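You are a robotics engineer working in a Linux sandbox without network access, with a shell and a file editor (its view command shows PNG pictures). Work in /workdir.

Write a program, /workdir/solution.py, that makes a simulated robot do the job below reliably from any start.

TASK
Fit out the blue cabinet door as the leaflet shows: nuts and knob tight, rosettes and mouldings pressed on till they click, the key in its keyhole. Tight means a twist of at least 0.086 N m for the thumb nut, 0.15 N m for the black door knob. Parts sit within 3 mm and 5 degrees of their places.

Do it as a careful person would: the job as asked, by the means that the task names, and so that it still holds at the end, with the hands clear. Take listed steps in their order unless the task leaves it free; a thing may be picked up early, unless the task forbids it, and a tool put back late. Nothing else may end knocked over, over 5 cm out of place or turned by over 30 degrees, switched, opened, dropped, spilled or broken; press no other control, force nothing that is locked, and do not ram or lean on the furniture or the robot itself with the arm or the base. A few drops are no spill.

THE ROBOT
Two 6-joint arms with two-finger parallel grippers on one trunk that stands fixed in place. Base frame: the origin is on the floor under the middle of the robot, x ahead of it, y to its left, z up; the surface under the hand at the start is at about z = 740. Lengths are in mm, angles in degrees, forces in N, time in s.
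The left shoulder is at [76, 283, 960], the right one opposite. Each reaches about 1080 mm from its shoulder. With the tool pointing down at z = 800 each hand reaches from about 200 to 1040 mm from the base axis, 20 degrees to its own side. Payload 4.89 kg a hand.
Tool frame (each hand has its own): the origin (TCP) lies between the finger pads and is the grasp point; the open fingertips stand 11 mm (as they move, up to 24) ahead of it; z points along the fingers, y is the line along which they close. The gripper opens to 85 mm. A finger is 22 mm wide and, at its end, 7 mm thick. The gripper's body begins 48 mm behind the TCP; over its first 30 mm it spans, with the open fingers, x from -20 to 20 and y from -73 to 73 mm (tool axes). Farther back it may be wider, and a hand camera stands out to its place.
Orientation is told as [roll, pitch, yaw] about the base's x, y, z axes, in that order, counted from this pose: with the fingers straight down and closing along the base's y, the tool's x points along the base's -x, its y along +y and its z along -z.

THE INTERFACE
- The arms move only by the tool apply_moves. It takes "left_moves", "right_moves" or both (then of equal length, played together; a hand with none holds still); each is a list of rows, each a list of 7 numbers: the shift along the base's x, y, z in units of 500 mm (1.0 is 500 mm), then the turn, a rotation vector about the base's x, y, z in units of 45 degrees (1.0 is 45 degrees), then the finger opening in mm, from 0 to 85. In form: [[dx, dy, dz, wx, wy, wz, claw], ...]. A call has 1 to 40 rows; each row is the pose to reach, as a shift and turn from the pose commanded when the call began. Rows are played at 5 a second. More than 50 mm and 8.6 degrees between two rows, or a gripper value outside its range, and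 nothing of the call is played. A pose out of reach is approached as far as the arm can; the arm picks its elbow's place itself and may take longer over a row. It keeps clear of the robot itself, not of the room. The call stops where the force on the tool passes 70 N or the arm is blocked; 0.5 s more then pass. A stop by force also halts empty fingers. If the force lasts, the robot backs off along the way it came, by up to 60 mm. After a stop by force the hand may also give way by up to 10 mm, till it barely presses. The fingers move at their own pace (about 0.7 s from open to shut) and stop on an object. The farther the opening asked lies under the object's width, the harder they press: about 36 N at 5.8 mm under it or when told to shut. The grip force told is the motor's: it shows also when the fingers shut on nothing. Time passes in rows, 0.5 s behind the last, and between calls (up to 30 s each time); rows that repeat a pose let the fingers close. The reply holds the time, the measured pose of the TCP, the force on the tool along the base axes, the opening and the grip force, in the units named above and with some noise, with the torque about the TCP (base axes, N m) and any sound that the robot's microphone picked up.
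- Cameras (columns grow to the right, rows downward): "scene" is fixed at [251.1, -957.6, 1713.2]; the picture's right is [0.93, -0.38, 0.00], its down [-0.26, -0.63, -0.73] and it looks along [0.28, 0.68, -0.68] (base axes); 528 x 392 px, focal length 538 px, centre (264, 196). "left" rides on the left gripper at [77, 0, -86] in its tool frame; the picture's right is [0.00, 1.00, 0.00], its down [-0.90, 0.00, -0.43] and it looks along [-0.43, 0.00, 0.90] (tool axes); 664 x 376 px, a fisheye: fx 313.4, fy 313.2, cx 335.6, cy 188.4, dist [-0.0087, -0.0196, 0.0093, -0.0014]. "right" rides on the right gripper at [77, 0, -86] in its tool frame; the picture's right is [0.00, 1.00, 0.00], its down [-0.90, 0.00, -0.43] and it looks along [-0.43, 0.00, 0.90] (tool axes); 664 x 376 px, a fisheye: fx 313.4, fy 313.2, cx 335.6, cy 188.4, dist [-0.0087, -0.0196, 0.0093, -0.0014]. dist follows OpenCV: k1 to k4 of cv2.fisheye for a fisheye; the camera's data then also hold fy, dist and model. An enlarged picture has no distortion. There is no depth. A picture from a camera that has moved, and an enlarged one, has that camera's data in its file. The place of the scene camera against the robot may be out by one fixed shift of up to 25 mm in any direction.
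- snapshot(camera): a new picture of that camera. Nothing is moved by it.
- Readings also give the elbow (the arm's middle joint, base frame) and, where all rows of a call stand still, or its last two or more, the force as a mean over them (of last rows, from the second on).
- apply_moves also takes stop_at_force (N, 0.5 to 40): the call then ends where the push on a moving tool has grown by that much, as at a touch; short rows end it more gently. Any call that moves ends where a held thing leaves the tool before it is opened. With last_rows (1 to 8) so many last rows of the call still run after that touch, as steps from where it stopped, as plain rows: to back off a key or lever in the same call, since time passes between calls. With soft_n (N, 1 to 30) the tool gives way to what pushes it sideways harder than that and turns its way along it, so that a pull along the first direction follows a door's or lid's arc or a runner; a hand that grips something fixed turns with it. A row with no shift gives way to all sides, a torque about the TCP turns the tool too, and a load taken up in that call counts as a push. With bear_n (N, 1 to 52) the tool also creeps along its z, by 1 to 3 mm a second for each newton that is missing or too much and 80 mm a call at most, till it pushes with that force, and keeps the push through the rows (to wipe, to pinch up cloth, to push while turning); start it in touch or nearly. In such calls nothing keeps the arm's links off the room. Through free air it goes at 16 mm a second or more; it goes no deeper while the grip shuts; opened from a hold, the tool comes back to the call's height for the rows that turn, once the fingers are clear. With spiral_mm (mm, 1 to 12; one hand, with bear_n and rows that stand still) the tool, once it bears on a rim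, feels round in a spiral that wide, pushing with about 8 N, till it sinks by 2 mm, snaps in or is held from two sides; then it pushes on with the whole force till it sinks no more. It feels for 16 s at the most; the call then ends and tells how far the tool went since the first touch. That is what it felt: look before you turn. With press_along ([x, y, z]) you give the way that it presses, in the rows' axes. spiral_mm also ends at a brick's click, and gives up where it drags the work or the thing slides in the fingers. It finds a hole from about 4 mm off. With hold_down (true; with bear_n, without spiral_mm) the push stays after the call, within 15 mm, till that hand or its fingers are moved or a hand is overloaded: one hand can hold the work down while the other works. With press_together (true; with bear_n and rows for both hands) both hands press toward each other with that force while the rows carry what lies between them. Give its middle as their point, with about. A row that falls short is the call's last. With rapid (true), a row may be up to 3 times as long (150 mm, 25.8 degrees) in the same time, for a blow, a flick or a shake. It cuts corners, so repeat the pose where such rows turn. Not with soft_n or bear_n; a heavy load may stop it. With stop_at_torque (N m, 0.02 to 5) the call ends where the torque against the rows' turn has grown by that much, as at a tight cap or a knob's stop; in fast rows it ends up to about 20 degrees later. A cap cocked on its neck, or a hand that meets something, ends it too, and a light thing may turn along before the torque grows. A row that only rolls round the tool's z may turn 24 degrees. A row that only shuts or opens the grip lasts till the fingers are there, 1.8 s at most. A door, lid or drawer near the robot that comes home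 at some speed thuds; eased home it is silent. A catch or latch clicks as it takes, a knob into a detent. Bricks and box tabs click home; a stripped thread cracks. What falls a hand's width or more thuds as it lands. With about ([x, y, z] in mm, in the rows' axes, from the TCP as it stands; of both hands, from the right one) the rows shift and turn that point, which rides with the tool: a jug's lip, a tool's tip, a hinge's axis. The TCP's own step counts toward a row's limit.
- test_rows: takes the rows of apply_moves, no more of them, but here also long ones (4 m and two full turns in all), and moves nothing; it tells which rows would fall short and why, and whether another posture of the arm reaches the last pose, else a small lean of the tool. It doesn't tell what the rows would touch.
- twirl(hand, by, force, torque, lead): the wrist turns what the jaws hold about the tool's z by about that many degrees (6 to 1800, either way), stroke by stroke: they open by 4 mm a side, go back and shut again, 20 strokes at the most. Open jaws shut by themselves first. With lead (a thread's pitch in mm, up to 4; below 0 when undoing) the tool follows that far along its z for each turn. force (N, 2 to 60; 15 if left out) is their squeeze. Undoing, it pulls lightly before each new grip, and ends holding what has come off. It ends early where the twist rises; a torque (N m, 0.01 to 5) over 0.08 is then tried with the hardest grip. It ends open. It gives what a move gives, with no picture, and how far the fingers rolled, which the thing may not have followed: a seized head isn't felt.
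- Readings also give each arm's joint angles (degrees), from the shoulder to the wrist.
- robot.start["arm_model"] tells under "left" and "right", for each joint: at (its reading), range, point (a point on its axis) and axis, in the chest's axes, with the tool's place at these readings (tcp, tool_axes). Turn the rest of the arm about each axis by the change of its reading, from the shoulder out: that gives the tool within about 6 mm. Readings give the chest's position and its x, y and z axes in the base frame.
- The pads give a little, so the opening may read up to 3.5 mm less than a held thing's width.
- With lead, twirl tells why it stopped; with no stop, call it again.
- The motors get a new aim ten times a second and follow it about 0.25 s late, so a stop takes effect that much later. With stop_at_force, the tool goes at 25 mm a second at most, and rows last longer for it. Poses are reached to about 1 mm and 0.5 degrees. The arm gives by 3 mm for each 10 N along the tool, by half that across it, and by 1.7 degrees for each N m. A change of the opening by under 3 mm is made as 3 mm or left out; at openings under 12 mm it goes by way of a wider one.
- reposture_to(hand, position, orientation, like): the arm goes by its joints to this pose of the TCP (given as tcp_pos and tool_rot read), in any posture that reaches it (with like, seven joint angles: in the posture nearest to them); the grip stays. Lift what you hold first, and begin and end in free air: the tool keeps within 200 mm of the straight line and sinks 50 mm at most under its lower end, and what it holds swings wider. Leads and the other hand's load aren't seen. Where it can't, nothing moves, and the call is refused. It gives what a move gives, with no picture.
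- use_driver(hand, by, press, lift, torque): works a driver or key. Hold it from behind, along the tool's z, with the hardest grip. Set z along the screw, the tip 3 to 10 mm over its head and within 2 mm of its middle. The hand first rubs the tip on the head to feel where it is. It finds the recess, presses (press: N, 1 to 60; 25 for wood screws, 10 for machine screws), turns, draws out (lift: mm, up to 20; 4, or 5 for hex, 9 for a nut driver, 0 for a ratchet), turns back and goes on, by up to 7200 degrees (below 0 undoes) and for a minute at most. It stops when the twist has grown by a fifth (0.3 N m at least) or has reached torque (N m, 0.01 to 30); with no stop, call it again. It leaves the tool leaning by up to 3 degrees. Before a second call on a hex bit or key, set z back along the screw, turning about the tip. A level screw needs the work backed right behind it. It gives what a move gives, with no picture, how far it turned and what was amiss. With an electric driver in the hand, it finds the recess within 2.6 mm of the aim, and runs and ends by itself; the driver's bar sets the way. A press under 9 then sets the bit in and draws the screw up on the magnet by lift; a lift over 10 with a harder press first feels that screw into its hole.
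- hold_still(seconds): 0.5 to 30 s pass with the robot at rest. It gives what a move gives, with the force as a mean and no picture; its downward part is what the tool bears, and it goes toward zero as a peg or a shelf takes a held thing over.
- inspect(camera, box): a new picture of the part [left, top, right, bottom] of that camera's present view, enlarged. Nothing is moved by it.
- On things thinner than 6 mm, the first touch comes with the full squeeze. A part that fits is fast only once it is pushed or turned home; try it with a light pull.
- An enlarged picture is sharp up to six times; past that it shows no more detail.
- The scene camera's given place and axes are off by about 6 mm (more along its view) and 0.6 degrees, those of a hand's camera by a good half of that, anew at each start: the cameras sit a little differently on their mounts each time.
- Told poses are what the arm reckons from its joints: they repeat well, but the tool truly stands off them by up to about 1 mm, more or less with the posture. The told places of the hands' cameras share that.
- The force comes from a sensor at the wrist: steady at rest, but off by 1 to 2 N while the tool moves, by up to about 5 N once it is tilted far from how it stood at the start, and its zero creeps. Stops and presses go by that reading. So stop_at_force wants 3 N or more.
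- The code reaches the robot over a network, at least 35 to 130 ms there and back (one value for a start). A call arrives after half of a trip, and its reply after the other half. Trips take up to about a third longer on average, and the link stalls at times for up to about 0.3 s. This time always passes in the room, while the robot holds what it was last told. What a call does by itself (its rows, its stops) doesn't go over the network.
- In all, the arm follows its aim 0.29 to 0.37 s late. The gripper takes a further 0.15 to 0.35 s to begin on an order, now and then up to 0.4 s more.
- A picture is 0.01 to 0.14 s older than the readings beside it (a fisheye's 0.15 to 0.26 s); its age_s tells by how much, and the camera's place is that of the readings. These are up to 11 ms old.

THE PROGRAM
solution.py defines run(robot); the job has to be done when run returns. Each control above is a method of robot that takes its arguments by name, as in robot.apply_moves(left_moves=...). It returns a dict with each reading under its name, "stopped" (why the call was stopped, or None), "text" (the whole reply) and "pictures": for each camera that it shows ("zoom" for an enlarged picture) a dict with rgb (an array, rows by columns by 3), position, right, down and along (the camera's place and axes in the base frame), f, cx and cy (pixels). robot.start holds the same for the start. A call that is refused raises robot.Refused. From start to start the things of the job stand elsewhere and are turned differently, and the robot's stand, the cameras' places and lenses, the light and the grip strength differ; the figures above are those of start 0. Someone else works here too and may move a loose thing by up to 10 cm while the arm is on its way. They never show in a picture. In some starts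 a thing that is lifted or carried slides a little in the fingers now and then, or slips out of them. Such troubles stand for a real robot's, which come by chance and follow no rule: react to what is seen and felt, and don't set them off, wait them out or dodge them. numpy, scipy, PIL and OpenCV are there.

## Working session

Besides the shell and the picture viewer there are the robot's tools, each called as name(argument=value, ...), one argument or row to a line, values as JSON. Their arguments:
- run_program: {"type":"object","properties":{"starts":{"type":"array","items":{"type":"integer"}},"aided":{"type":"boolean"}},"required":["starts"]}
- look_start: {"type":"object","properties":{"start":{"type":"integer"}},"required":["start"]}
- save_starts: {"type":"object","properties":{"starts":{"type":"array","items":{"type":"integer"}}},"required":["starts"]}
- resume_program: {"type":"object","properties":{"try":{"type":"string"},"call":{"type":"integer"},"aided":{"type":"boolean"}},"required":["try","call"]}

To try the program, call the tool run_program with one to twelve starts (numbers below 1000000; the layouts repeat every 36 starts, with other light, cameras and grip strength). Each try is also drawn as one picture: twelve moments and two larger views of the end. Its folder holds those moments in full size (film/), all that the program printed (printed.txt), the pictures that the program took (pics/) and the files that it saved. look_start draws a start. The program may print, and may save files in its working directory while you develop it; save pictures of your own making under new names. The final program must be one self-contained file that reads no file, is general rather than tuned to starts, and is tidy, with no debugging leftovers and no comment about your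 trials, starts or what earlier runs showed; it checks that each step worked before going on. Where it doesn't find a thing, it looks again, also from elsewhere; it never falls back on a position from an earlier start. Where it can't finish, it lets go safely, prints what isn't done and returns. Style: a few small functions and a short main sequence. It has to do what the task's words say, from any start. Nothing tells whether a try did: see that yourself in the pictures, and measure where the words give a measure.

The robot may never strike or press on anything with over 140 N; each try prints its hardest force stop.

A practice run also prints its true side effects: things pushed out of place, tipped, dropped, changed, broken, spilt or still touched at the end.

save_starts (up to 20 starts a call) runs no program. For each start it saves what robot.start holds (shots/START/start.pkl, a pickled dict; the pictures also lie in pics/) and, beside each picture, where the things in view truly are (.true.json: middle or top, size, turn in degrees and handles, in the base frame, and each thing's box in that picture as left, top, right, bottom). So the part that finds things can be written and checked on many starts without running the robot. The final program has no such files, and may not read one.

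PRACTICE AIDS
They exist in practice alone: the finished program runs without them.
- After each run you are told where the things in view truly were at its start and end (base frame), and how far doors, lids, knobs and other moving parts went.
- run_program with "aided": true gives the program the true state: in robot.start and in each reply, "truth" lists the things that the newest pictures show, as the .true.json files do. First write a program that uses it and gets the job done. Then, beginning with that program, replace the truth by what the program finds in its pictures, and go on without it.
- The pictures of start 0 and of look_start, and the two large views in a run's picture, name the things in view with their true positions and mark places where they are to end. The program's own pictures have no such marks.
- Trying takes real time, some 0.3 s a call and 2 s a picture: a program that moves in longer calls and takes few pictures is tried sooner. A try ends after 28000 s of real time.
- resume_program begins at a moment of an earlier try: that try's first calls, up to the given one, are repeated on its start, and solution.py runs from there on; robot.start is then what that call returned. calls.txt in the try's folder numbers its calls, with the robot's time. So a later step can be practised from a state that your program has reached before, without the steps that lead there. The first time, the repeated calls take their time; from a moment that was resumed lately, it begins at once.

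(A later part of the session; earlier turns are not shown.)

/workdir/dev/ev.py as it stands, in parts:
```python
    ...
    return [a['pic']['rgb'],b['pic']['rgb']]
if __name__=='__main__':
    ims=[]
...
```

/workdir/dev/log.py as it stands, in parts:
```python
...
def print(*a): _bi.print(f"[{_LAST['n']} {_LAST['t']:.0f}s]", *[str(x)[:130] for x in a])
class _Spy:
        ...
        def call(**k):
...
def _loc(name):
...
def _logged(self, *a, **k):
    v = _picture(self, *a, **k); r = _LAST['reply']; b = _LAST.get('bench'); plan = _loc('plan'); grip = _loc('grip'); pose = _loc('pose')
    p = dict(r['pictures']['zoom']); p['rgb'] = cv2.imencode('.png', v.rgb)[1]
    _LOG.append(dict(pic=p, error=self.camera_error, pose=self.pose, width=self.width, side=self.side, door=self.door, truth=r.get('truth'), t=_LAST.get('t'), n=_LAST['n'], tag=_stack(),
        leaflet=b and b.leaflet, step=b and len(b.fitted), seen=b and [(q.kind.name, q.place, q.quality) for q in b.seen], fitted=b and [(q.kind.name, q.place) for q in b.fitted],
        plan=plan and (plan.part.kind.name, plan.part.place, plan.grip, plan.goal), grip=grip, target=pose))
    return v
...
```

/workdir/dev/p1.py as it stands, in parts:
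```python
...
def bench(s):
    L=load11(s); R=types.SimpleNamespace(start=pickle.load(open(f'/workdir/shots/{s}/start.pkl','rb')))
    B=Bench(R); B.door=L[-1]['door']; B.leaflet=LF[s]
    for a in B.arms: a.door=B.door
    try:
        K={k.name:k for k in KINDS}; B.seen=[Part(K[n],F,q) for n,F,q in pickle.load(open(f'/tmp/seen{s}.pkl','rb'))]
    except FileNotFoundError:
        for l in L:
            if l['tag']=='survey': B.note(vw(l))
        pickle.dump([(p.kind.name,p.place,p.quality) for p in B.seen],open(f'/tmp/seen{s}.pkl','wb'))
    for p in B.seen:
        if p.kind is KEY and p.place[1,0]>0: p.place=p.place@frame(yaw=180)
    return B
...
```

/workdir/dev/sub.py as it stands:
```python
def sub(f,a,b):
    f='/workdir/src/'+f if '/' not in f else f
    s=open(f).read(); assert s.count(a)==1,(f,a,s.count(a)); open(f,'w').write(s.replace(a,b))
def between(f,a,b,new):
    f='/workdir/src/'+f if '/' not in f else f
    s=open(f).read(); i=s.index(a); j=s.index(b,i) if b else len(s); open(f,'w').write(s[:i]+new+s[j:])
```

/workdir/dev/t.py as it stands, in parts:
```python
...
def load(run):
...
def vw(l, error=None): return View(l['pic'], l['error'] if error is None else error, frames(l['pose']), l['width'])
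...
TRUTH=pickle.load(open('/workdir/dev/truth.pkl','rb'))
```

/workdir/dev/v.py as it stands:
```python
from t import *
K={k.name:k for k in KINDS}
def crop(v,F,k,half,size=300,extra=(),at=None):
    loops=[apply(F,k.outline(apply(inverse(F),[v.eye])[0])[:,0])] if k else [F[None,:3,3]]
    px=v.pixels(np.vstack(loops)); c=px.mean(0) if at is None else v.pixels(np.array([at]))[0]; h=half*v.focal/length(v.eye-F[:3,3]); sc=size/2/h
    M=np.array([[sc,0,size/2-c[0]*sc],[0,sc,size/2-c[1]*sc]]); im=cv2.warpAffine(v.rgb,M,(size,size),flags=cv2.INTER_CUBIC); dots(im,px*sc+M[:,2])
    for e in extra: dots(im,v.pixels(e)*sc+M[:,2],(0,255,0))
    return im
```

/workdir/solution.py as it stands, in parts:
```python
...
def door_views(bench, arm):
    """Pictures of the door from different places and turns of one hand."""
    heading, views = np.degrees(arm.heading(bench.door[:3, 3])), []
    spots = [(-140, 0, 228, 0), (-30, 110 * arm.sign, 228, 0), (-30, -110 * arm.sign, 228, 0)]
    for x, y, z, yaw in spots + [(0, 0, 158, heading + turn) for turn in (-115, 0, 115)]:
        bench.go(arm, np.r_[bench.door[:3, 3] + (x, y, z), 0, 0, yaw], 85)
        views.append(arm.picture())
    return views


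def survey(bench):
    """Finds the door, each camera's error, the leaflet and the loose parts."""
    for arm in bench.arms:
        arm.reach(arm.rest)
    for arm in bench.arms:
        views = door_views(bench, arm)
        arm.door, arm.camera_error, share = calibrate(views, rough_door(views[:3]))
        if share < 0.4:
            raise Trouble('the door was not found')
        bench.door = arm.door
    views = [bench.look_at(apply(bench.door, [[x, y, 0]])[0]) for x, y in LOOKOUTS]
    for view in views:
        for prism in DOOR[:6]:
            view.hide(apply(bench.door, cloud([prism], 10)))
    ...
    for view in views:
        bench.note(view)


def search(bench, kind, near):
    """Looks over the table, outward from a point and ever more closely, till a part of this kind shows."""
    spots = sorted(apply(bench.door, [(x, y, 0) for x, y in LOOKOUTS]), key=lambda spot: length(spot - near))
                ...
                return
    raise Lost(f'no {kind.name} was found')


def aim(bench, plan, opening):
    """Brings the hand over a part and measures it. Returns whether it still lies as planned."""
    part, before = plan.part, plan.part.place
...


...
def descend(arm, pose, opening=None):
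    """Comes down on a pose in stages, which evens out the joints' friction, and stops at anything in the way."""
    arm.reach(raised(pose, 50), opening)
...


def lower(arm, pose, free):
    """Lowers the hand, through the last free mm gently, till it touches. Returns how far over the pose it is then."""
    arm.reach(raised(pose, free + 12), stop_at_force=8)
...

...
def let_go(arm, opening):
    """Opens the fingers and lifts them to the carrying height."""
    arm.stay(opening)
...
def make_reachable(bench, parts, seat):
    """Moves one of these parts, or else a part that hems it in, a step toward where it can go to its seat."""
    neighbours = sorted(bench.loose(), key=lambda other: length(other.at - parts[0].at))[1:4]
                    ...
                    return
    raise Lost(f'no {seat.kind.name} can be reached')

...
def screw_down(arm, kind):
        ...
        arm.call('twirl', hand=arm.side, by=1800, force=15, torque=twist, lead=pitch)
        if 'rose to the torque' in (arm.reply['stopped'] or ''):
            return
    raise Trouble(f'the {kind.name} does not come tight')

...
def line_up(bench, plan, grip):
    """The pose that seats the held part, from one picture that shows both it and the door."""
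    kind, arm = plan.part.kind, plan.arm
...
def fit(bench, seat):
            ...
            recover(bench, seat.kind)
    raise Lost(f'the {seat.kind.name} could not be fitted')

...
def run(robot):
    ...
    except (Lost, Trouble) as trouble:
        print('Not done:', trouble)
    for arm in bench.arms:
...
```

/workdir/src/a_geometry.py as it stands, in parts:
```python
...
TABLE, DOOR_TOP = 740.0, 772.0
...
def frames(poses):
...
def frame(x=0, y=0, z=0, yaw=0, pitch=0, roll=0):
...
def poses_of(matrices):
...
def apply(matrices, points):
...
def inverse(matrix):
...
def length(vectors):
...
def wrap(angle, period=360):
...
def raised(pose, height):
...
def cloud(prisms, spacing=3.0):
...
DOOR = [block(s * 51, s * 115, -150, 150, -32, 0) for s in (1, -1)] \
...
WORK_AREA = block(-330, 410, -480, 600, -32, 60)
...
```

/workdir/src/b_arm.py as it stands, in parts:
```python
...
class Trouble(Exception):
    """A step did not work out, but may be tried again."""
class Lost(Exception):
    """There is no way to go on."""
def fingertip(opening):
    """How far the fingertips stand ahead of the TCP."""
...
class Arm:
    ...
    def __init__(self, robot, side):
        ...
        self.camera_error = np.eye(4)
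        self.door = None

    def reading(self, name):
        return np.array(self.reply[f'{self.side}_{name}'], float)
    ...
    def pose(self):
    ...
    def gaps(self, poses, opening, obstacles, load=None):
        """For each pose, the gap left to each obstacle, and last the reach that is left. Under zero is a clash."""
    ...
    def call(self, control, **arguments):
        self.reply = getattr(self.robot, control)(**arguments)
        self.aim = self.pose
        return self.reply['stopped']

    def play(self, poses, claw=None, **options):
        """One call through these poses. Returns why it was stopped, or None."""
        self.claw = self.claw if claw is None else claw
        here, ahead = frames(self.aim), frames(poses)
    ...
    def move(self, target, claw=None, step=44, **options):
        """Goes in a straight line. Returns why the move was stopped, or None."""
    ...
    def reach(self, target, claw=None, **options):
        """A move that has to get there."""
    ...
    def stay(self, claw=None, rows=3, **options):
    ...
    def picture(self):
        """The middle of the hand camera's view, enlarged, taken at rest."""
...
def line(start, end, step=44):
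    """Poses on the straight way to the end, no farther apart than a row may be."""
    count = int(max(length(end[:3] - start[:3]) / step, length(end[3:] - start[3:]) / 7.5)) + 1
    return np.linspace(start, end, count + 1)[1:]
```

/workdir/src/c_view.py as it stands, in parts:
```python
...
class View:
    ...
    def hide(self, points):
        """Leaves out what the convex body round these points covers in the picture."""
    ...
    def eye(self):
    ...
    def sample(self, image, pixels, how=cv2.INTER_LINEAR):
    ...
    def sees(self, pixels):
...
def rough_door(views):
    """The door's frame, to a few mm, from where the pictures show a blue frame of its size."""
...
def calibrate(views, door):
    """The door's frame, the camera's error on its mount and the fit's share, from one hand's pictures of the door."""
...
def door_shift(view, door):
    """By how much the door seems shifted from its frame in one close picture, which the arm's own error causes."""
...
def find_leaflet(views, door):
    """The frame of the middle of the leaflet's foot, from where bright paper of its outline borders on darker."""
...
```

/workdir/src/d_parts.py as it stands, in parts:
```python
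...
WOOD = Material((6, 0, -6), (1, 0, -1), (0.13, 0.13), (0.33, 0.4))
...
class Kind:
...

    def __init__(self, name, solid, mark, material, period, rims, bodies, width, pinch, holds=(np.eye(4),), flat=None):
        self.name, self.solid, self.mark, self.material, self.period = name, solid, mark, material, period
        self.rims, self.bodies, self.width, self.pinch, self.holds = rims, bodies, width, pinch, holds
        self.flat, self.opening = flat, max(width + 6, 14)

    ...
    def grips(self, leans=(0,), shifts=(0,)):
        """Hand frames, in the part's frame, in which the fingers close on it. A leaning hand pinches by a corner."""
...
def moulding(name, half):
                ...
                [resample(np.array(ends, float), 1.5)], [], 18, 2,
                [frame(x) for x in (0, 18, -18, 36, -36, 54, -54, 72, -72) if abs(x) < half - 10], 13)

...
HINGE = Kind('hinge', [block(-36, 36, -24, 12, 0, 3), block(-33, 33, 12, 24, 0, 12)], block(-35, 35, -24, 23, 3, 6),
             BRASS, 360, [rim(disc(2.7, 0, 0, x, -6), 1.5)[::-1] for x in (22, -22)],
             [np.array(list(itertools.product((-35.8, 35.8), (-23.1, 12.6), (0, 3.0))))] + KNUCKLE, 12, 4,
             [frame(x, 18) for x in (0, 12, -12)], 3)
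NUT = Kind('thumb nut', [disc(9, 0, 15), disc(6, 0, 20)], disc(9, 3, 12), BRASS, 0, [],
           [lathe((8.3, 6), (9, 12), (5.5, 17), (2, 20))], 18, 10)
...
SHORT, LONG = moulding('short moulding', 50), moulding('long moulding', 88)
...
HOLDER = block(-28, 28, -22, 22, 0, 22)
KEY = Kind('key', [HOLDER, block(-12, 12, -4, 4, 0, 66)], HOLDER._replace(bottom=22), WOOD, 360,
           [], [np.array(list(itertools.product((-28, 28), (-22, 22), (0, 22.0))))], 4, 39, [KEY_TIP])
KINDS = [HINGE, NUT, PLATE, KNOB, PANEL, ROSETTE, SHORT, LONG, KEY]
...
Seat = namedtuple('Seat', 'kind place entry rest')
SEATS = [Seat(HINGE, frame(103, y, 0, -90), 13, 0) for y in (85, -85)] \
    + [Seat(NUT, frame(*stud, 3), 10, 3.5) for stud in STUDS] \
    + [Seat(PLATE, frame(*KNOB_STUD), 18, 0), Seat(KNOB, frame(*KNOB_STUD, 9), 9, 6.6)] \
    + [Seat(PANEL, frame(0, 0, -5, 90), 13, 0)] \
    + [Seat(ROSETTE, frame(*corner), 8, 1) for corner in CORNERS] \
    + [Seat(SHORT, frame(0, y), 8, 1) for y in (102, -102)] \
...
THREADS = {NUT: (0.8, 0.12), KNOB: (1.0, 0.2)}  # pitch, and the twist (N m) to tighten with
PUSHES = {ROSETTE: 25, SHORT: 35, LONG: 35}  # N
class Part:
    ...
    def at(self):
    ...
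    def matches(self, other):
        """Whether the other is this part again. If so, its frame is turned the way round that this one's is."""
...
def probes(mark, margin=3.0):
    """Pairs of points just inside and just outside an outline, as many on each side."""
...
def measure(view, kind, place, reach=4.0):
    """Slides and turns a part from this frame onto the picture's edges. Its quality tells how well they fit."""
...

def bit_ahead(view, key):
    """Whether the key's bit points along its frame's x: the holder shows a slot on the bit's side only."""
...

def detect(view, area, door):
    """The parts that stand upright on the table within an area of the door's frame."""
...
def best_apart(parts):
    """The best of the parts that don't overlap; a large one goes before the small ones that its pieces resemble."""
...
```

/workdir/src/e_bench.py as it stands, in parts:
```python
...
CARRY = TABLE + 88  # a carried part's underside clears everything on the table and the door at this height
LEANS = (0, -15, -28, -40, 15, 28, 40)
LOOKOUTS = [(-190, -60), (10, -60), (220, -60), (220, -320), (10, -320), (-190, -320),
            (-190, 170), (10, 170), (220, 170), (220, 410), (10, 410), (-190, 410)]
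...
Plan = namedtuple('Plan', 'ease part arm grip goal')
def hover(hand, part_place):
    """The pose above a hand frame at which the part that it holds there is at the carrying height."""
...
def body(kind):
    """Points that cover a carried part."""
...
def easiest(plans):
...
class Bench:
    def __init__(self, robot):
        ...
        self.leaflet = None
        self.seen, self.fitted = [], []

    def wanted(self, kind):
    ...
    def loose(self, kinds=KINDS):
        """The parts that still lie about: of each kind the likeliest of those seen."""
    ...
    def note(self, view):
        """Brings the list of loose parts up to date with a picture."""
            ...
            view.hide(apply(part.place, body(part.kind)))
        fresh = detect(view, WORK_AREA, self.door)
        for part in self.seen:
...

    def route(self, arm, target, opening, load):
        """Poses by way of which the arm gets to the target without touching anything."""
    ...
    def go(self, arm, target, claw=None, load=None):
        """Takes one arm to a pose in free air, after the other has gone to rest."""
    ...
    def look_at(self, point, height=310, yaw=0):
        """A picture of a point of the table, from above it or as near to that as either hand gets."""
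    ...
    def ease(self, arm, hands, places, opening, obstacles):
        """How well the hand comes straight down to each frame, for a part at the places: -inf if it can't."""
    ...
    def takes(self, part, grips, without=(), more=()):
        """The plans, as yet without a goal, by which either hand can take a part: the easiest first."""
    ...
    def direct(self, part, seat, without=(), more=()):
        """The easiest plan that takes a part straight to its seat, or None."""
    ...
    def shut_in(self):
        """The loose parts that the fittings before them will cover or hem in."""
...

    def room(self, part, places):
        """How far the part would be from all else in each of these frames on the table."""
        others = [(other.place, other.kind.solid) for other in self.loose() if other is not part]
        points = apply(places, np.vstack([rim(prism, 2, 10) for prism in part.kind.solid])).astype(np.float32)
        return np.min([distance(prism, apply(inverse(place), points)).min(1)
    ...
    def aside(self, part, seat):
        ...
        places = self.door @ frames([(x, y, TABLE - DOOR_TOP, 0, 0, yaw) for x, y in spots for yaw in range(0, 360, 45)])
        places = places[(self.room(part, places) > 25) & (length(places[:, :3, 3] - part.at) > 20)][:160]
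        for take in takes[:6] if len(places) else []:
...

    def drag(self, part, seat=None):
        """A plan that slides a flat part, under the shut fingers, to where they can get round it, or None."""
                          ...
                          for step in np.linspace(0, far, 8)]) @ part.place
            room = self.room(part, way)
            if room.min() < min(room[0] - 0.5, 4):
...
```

View /tmp/a.png

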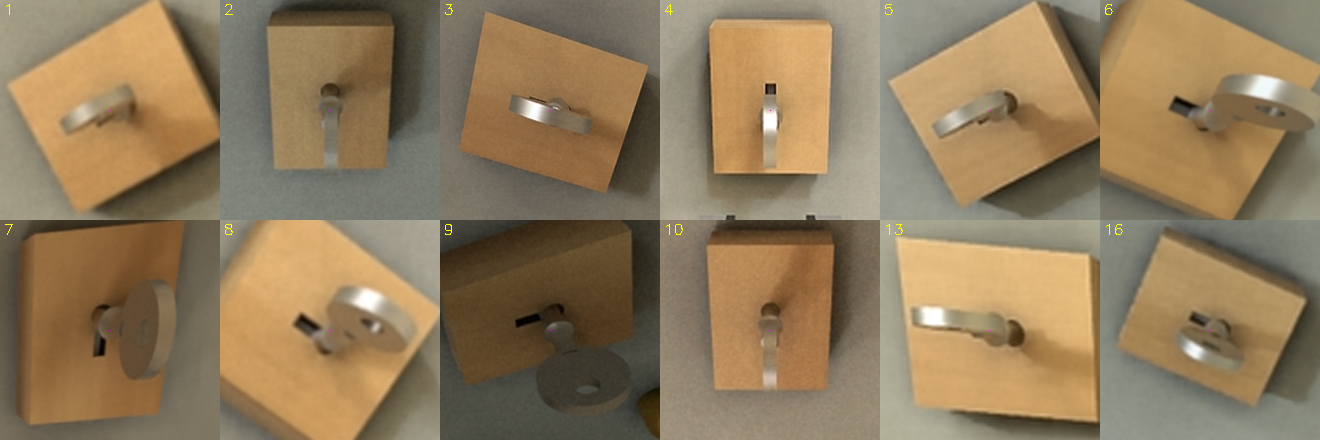

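```bash
cd /workdir && cat > /tmp/e.py <<'E'
import sys; sys.path.insert(0,'dev')
from sub import *
# arm
sub('b_arm.py','''        self.door = None
''','''        self.door = None
        self.clicks = 0
''')
sub('b_arm.py','''        self.reply = getattr(self.robot, control)(**arguments)
        self.aim = self.pose
''','''        try:
            self.reply = getattr(self.robot, control)(**arguments)
        except self.robot.Refused as refusal:
            raise Trouble(f'a call was refused: {refusal}') from refusal
        self.aim = self.pose
        self.clicks += 'snap' in self.reply['text']
''')
sub('b_arm.py','''    count = int(max(length(end[:3] - start[:3]) / step, length(end[3:] - start[3:]) / 7.5)) + 1
''','''    roll, pitch, yaw = np.abs(end[3:] - start[3:])
    count = int(max(length(end[:3] - start[:3]) / step, np.hypot(roll + yaw, pitch) / 7.5)) + 1
''')
# parts
sub('d_parts.py','Seat(NUT, frame(*stud, 3), 10, 3.5)','Seat(NUT, frame(*stud, 3), 10, 5)')
sub('d_parts.py','9), 9, 6.6)','9), 9, 6.2)')
s=open('src/d_parts.py').read().replace(', 8, 1) for',', 8, 1.3) for'); open('src/d_parts.py','w').write(s)
between('d_parts.py','def bit_ahead','def detect','''def refutes(view, part):
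    """Whether the picture shows, along a good share of the part's outline, that it isn't there."""
    mark = part.kind.mark
    pixels = view.pixels(apply(part.place, [[points + [0, 0, z] for z in (mark.bottom, mark.top)]
                                            for points in probes(mark)]).reshape(4, -1, 3))
    inside, outside = view.sample(view.logs @ np.float32(part.kind.material.step), pixels).reshape(2, 2, -1).min(1)
    return (view.sees(pixels).all(0) & (inside - outside < 0.25)).mean() > 0.3


def bit_ahead(view, key):
    """Whether the key's bit points along its frame's x. Seen from the side, the shaft stands off to the other end."""
    shafts = [[(side * x, 0, HOLDER.top + z) for x in (2.5, 3.5, 4.5) for z in (4, 6, 8)] for side in (1, -1)]
    ahead, behind = view.sample(view.logs @ np.float32(WOOD.step), view.pixels(apply(key.place, shafts))).mean(1)
    return ahead > behind


''')
between('e_bench.py','        fresh = detect(view','    def route','''        fresh = [part for part in detect(view, WORK_AREA, self.door) if self.room(part, part.place[None], [])[0] > -4]
        for part in self.seen:
            twin = next((other for other in fresh if part.matches(other)), None)
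            if twin:
                fresh.remove(twin)
                part.place = twin.place if twin.quality > part.quality else part.place
                part.quality = max(part.quality, twin.quality)
            elif length(part.at - view.eye) < min(1.5 * (view.eye[2] - TABLE), 360) and refutes(view, part):
                part.quality = 0
        self.seen = best_apart([part for part in self.seen + fresh if part.quality > 0.42])

''')
between('e_bench.py','    def room','        points = apply(places','''    def room(self, part, places, neighbours):
        """How far the part would be from the furniture and the neighbours in each of these frames on the table."""
        others = [(other.place, other.kind.solid) for other in neighbours if other is not part]
''')
sub('e_bench.py','self.room(part, places) > 25','self.room(part, places, self.loose()) > 25')
sub('e_bench.py','room = self.room(part, way)','room = self.room(part, way, self.loose())')
between('e_bench.py','    def drag',None,'''    def press(self, part, places, leans=(0,), without=()):
        """The easiest plan that sets the shut fingers on the part's top, at each of these frames, or None."""
        tips = np.array([frame(0, 0, part.kind.top, yaw, lean) @ frame(-11 * np.sign(lean), 0, fingertip(0))
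                         for yaw in range(0, 360, 15) for lean in leans])
        plans = []
        for arm in self.arms:
            obstacles = self.obstacles(arm, [part, *without])
            scores = np.min([self.ease(arm, place @ tips, place, 0, obstacles) for place in places], 0)
            plans.append(Plan(scores.max(), part, arm, tips[scores.argmax()], places[-1]))
        return easiest(plans)

    def drag(self, part, seat=None):
        """A plan that slides a flat part, under the shut fingers, to where they can get round it, or None."""
        if part.kind not in (HINGE, SHORT, LONG):
            return None
        for far, angle in itertools.product((15, 30, 50, 75, 105, 140), np.radians(range(0, 360, 30))):
            along = np.array([np.cos(angle), np.sin(angle), 0, 0, 0, 0])
            way = frames(np.linspace(0, far, 8)[:, None] * along) @ part.place
            room = self.room(part, way, self.loose())
            if room.min() < min(room[0] - 0.5, 4):
                continue
            ends = self.takes(Part(part.kind, way[-1]), part.kind.grips(LEANS), [part])
            behind = frames(-5 * along) @ way[[0, 3, -1]]  # off the crest, so that the fingers hook it if they slide
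            plan = ends and ends[0].ease > -130 and self.press(part, behind, (0, -20, -35, -45, 20, 35, 45))
            if plan:
                return plan._replace(grip=inverse(part.place) @ behind[0] @ plan.grip, goal=way[-1])
        return None
''')
sub('d_parts.py','holds=(np.eye(4),), flat=None):','holds=(np.eye(4),)):')
sub('d_parts.py','self.flat, self.opening = flat, max(width + 6, 14)','self.top, self.opening = solid[0].top, max(width + 6, 14)')
sub('d_parts.py','if abs(x) < half - 10], 13)','if abs(x) < half - 10])')
sub('d_parts.py','for x in (0, 12, -12)], 3)','for x in (0, 12, -12)])')
E
python /tmp/e.py; cat > src/f_job.py <<'E'


# ---------------------------------------------------------------- looking

def door_views(bench, arm):
    """Pictures of the door from different places and turns of one hand."""
    heading, views = np.degrees(arm.heading(bench.door[:3, 3])), []
    spots = [(-140, 0, 228, 0), (-30, 110 * arm.sign, 228, 0), (-30, -110 * arm.sign, 228, 0)]
    for x, y, z, yaw in spots + [(0, 0, 158, heading + turn) for turn in (-115, 0, 115)]:
        bench.go(arm, np.r_[bench.door[:3, 3] + (x, y, z), 0, 0, yaw], 85)
        views.append(arm.picture())
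    return views


def find_door(bench, arm):
    """Finds the door as this hand has it, and the error of its camera."""
    for _ in range(3):
        views = door_views(bench, arm)
        arm.door, arm.camera_error, share = calibrate(views, rough_door(views[:3]))
        bench.door = arm.door
        if share > 0.4:
            return
    raise Lost('the door was not found')


def survey(bench):
    """Finds the door, the leaflet and the loose parts."""
    for arm in bench.arms:
        arm.reach(arm.rest)
    for arm in bench.arms:
        find_door(bench, arm)
    views = [bench.look_at(spot) for spot in bench.lookouts()]
    for view, prism in itertools.product(views, DOOR[:6]):
        view.hide(apply(bench.door, cloud([prism], 10)))
    bench.leaflet = find_leaflet([view for view, (x, _) in zip(views, LOOKOUTS) if x > 200], bench.door)
    for view in views:
        bench.note(view)
    look_in_window(bench)


def look_in_window(bench):
    """The door's window is deep, so the camera has to be right over each half of it."""
    for point in apply(bench.door, [(97, 40, 0), (97, -40, 0)]):
        bench.note(bench.look_at(point, 200))


def search(bench, kind, near):
    """Looks over the table, outward from a point and ever more closely, till a part of this kind shows."""
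    spots = sorted(bench.lookouts(), key=lambda spot: length(spot - near))
    for height, yaw in ((230, 0), (230, 70), (230, -70), (310, 0)):
        for spot in [near, *spots]:
            bench.note(bench.look_at(spot, height, yaw))
            if bench.loose([kind]):
                return
    raise Lost(f'no {kind.name} was found')


def orient_key(bench, key):
    """Looks at the key from its side, and turns its frame so that x points along the bit."""
    yaw = wrap(poses_of(key.place)[5] + 90, 180)
    view = bench.look_at(apply(frame(*key.at, yaw), [(-70, 0, 0)])[0], 140, yaw)
    bench.note(view)
    key.place = measure(view, KEY, key.place).place
    if not bit_ahead(view, key):
        key.place = key.place @ frame(yaw=180)


def aim(bench, plan, opening):
    """Brings the hand over a part and measures it. Returns whether it still lies as planned."""
    arm, part, before = plan.arm, plan.part, plan.part.place
    above = hover(before @ plan.grip, before)
    bench.go(arm, above, 85 if arm.gaps(above, 85, bench.obstacles(arm)).min() > 3 else opening)
    view = arm.picture()
    bench.note(view)
    if part not in bench.loose():
        return False
    close = measure(view, part.kind, part.place)
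    if close.quality > 0.35:
        part.place = close.place
    return length(part.at - before[:3, 3]) < 4 and abs(poses_of(inverse(before) @ part.place)[5]) < 5


# ---------------------------------------------------------------- handling

def descend(arm, pose, opening):
    """Comes down on a pose in stages, which evens out the joints' friction, and stops at anything in the way."""
    arm.stay(opening, rows=1)
    arm.reach(raised(pose, 50))
    arm.reach(raised(pose, 16), stop_at_force=8)
    arm.reach(pose, step=3, stop_at_force=6)


def lower(arm, pose, free):
    """Lowers the hand, through the last free mm gently, till it touches. Returns how far over the pose it is then."""
    arm.reach(raised(pose, free + 12), stop_at_force=8)
    arm.reach(raised(pose, free + 3), step=3, stop_at_force=8)
    arm.move(raised(pose, -3), step=1.2, stop_at_force=3)
    return arm.pose[2] - pose[2]


def let_go(arm, opening):
    """Opens the fingers and lifts them to the carrying height."""
    arm.stay(opening)
    arm.move(raised(arm.pose, 20), step=10)
    arm.move(raised(arm.pose, max(CARRY + 30 - arm.pose[2], 10)))


def check_grip(arm, kind):
    if abs(arm.width - kind.width) > 2.5:
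        raise Trouble(f'the {kind.name} is not in the fingers as it should be')


def take(bench, plan):
    """Grips and lifts a part. Returns the plan with the grip as it came out."""
    part, arm = plan.part, plan.arm
    bench.seen.remove(part)
    descend(arm, poses_of(part.place @ plan.grip), part.kind.opening)
    arm.stay(0)
    check_grip(arm, part.kind)
    miss = apply(inverse(part.place @ plan.grip), [arm.pose[:3]])[0]
    bench.held = plan = plan._replace(grip=plan.grip @ frame(miss[0], 0, miss[2]))
    arm.reach(hover(frames(arm.pose), part.place), step=25)
    return plan


def carry(bench, plan, height):
    """Brings the held part to a height over its goal."""
    kind, arm = plan.part.kind, plan.arm
    bench.go(arm, hover(plan.goal @ plan.grip, plan.goal), load=apply(inverse(plan.grip), body(kind)))
    arm.reach(raised(poses_of(plan.goal @ plan.grip), height))
    check_grip(arm, kind)


def release(bench):
    let_go(bench.held.arm, bench.held.part.kind.opening)
    bench.held = None


def put_down(bench, plan):
    carry(bench, plan, 35)
    lower(plan.arm, poses_of(plan.goal @ plan.grip), 3)
    release(bench)
    bench.seen.append(Part(plan.part.kind, plan.goal, plan.part.quality))


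def set_aside(bench, plan):
    put_down(bench, take(bench, plan))


def drag(bench, plan):
    arm, part = plan.arm, plan.part
    bench.seen.remove(part)
    arm.stay(0)
    arm.reach(raised(poses_of(part.place @ plan.grip), 45))
    lower(arm, poses_of(part.place @ plan.grip), 8)
    way = line(arm.aim, arm.aim + np.r_[plan.goal[:3, 3] - part.at, 0, 0, 0], 5)
    arm.play([arm.aim] * 4 + list(way), bear_n=6, press_along=[0, 0, -1])
    let_go(arm, 0)
    bench.note(bench.look_at(plan.goal[:3, 3], 200))


def make_reachable(bench, parts, seat):
    """Moves one of these parts, or else a part that hems it in, a step toward where it can go to its seat."""
    neighbours = sorted(bench.loose(), key=lambda other: length(other.at - parts[0].at))[1:4]
    for group in (parts, neighbours):
        for planner, mover in ((bench.aside, set_aside), (bench.drag, drag)):
            for part in group:
                plan = part.kind is not KEY and planner(part, seat if part in parts else None)
                if plan:
                    if aim(bench, plan, 0 if mover is drag else part.kind.opening):
                        mover(bench, plan)
                    return
    raise Lost(f'no {seat.kind.name} can be reached')


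# ---------------------------------------------------------------- fitting

def line_up(bench, plan):
    """The pose that seats the held part, from one picture that shows both it and the door."""
    kind, arm, grip = plan.part.kind, plan.arm, plan.grip
    view, hand = arm.picture(), frames(arm.pose)
    held = measure(view, kind, hand @ inverse(grip), 3)
    if kind is HINGE and held.quality > 0.35:
        grip = inverse(held.place) @ hand
    for part in [held, *bench.fitted]:
        view.hide(apply(part.place, body(part.kind)))
    return poses_of(door_shift(view, arm.door) @ plan.goal @ grip)


def set_on(arm, pose, seat):
    """Lowers the held part over its studs or into its hole, feeling round for them if need be."""
    if lower(arm, pose, seat.entry) > seat.rest + 1.7 and seat.kind is not HINGE:
        arm.stay(rows=5, bear_n=7, press_along=[0, 0, -1], spiral_mm=4)
    check_grip(arm, seat.kind)
    if arm.pose[2] - pose[2] > seat.rest + 3.2:
        raise Trouble(f'the {seat.kind.name} does not go on')


def screw_down(arm, kind):
    pitch, twist = THREADS[kind]
    for _ in range(5):
        stop = arm.call('twirl', hand=arm.side, by=1800, force=15, torque=twist, lead=pitch)
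        if 'rose to the torque' in (stop or ''):
            return
    raise Trouble(f'the {kind.name} does not come tight')


def press_home(bench, part, force):
    """Presses on the middle of a part with the shut fingers. Returns whether it clicked."""
    plan = bench.press(part, part.place[None])
    if plan is None:
        return False
    arm, clicks = plan.arm, plan.arm.clicks
    bench.go(arm, hover(part.place @ plan.grip, part.place), 0)
    lower(arm, poses_of(part.place @ plan.grip), 4)
    arm.stay(rows=10, bear_n=force)
    let_go(arm, 0)
    return arm.clicks > clicks


def install(bench, plan, seat):
    kind, arm, clicks = seat.kind, plan.arm, plan.arm.clicks
    plan = take(bench, plan)
    carry(bench, plan, seat.entry + 20)
    set_on(arm, line_up(bench, plan), seat)
    if kind in THREADS:
        screw_down(arm, kind)
    if kind in PUSHES and abs(plan.grip[0, 3]) < 20:
        arm.stay(rows=10, bear_n=PUSHES[kind])
    release(bench)
    part = Part(kind, plan.goal)
    if kind in PUSHES and arm.clicks == clicks and not any(press_home(bench, part, PUSHES[kind] + more) for more in (0, 15)):
        print(f'The {kind.name} did not click')
    bench.fitted.append(part)


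def recover(bench):
    """After some trouble: puts a part that is still held back where it lay, frees the hands and looks again."""
    plan = bench.held
    if plan and abs(plan.arm.width - plan.part.kind.width) < 2.5:
        plan.arm.move(raised(plan.arm.pose, max(CARRY + 30 - plan.arm.pose[2], 10)), step=10)
        put_down(bench, plan._replace(goal=plan.part.place))
    bench.held = None
    for arm in bench.arms:
        if length(arm.pose[:3] - arm.rest[:3]) > 20:
            let_go(arm, arm.claw or min(arm.width + 6, 85))
            bench.note(bench.look_at(arm.pose[:3], 220))


def advance(bench, seat):
    """Does the next thing that a step of the leaflet needs."""
    hemmed, parts = next(bench.shut_in(), None), bench.loose([seat.kind])
    if hemmed:
        make_reachable(bench, [hemmed], next(later for later in SEATS if later.kind is hemmed.kind))
    elif not parts:
        search(bench, seat.kind, bench.last_seen.get(seat.kind, bench.door[:3, 3]))
    else:
        if seat.kind is KEY:
            orient_key(bench, parts[0])
        plan = easiest([bench.direct(part, seat) for part in parts])
        bench.last_seen[seat.kind] = (plan.part if plan else parts[0]).at
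        if plan is None:
            make_reachable(bench, parts, seat)
        elif aim(bench, plan, seat.kind.opening):
            install(bench, plan, seat)


def fit(bench, seat):
    """One step of the leaflet, taken up again after any trouble."""
    done, troubled = len(bench.fitted), False
    for _ in range(30):
        try:
            if troubled:
                recover(bench)
            troubled = False
            advance(bench, seat)
        except Trouble as trouble:
            print(trouble)
            troubled = True
        if len(bench.fitted) > done:
            return
    raise Lost(f'the {seat.kind.name} could not be fitted')


def run(robot):
    bench = Bench(robot)
    try:
        survey(bench)
        for seat in SEATS:
            fit(bench, seat)
    except (Lost, Trouble) as trouble:
        print('Not done:', trouble)
    for arm in bench.arms:
        bench.go(arm, arm.rest)
E
cat > /tmp/e.py <<'E'
import sys; sys.path.insert(0,'dev')
from sub import *
sub('e_bench.py','''        self.seen, self.fitted = [], []
''','''        self.seen, self.fitted, self.last_seen = [], [], {}
        self.held = None  # the plan for the part that is in a hand

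    def lookouts(self):
        return apply(self.door, [(x, y, 0) for x, y in LOOKOUTS])
''')
sub('dev/log.py',"grip = _loc('grip');","grip = plan and plan.grip;")
E
python /tmp/e.py; cat > dev/look.py <<'E'


_install = install
def install(bench, plan, seat):
    _install(bench, plan, seat)
    next(a for a in bench.arms[::-1] if length(a.pose[:3] - a.rest[:3]) > 20).picture()
E
./build.sh dev/look.py dev/log.py
cd dev; cat > mp.py <<'E'
from v import *
import types
def replay(run,upto=None,verbose=False):
    L=load(run); s=int(run.split('start')[1])%36
    R=types.SimpleNamespace(start=pickle.load(open(f'/workdir/shots/{s}/start.pkl','rb')))
    B=Bench(R); B.door=L[24]['door']; B.leaflet=L[25]['leaflet']
    for a in B.arms: a.door=B.door
    for l in L[12:]:
        if not l['tag'].startswith('survey'): break
        B.note(vw(l))
    return B,L
if __name__=='__main__':
  for run in sys.argv[1:]:
    t=time.time(); B,L=replay(run); s=int(run.split('start')[1])%36
    print(run,len(B.loose()),'lowq',[(p.kind.name[:5],round(float(p.quality),2)) for p in B.loose() if p.quality<0.62],'extra',[(p.kind.name[:5],round(float(p.quality),2)) for p in B.seen if p not in B.loose()],'MISS',[t_['name'] for t_ in TRUTH[s] if not any(length(p.at[:2]-t_['centre'][:2])<6 for p in B.loose())],[k.name for k in KINDS if len(B.loose([k]))<B.wanted(k)],round(time.time()-t),flush=True)
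E
(python mp.py 016_start{1,2,3,4,5,6} > /tmp/m1 2>&1 &  python mp.py 016_start{7,8,9,10,13,16} > /tmp/m2 2>&1; wait); cat /tmp/m1 /tmp/m2
```

```text
016_start1 18 lowq [] extra [] MISS [] [] 11
016_start2 18 lowq [] extra [] MISS [] [] 10
016_start3 18 lowq [] extra [] MISS [] [] 10
016_start4 17 lowq [] extra [] MISS ['black door knob'] ['knob'] 8
016_start5 18 lowq [] extra [] MISS [] [] 9
016_start6 18 lowq [] extra [] MISS [] [] 9
016_start7 18 lowq [] extra [] MISS [] [] 11
016_start8 18 lowq [] extra [] MISS [] [] 10
016_start9 18 lowq [('key', 0.61)] extra [] MISS [] [] 10
016_start10 18 lowq [] extra [] MISS [] [] 9
016_start13 18 lowq [] extra [] MISS [] [] 10
016_start16 18 lowq [] extra [] MISS [] [] 10
```

```bash
cd /workdir; ls; ls src dev; wc -l src/* solution.py; cat build.sh
```

```text
build.sh
dev
pics
runs
shots
solution.py
src
start0
dev:
a1.py
a2.py
a3.py
a4.py
base.py
c1.py
cal011.pkl
calls.py
d1.py
d2.py
d3.py
doors.pkl
drop.py
e1.py
e2.py
e3.py
e4.py
e5.py
e6.py
ev.py
fast.py
k1.py
k2.py
k3.py
k4.py
k5.py
l1.py
leaf011.pkl
log.py
look.py
m1.py
m2.py
m3.py
meas.py
mont.py
mp.py
ov.py
p1.py
p2.py
prof.py
q.py
q2.py
res.py
room.py
s1.py
sub.py
t.py
truth.pkl
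v.py
x1.py
x2.py

src:
a_geometry.py
b_arm.py
c_view.py
d_parts.py
e_bench.py
f_job.py
   122 src/a_geometry.py
   154 src/b_arm.py
   167 src/c_view.py
   248 src/d_parts.py
   210 src/e_bench.py
   294 src/f_job.py
  1252 solution.py
  2447 total
#!/bin/sh
cd /workdir; cat src/[a-z]_*.py "$@" > solution.py; python -c "import solution"
```

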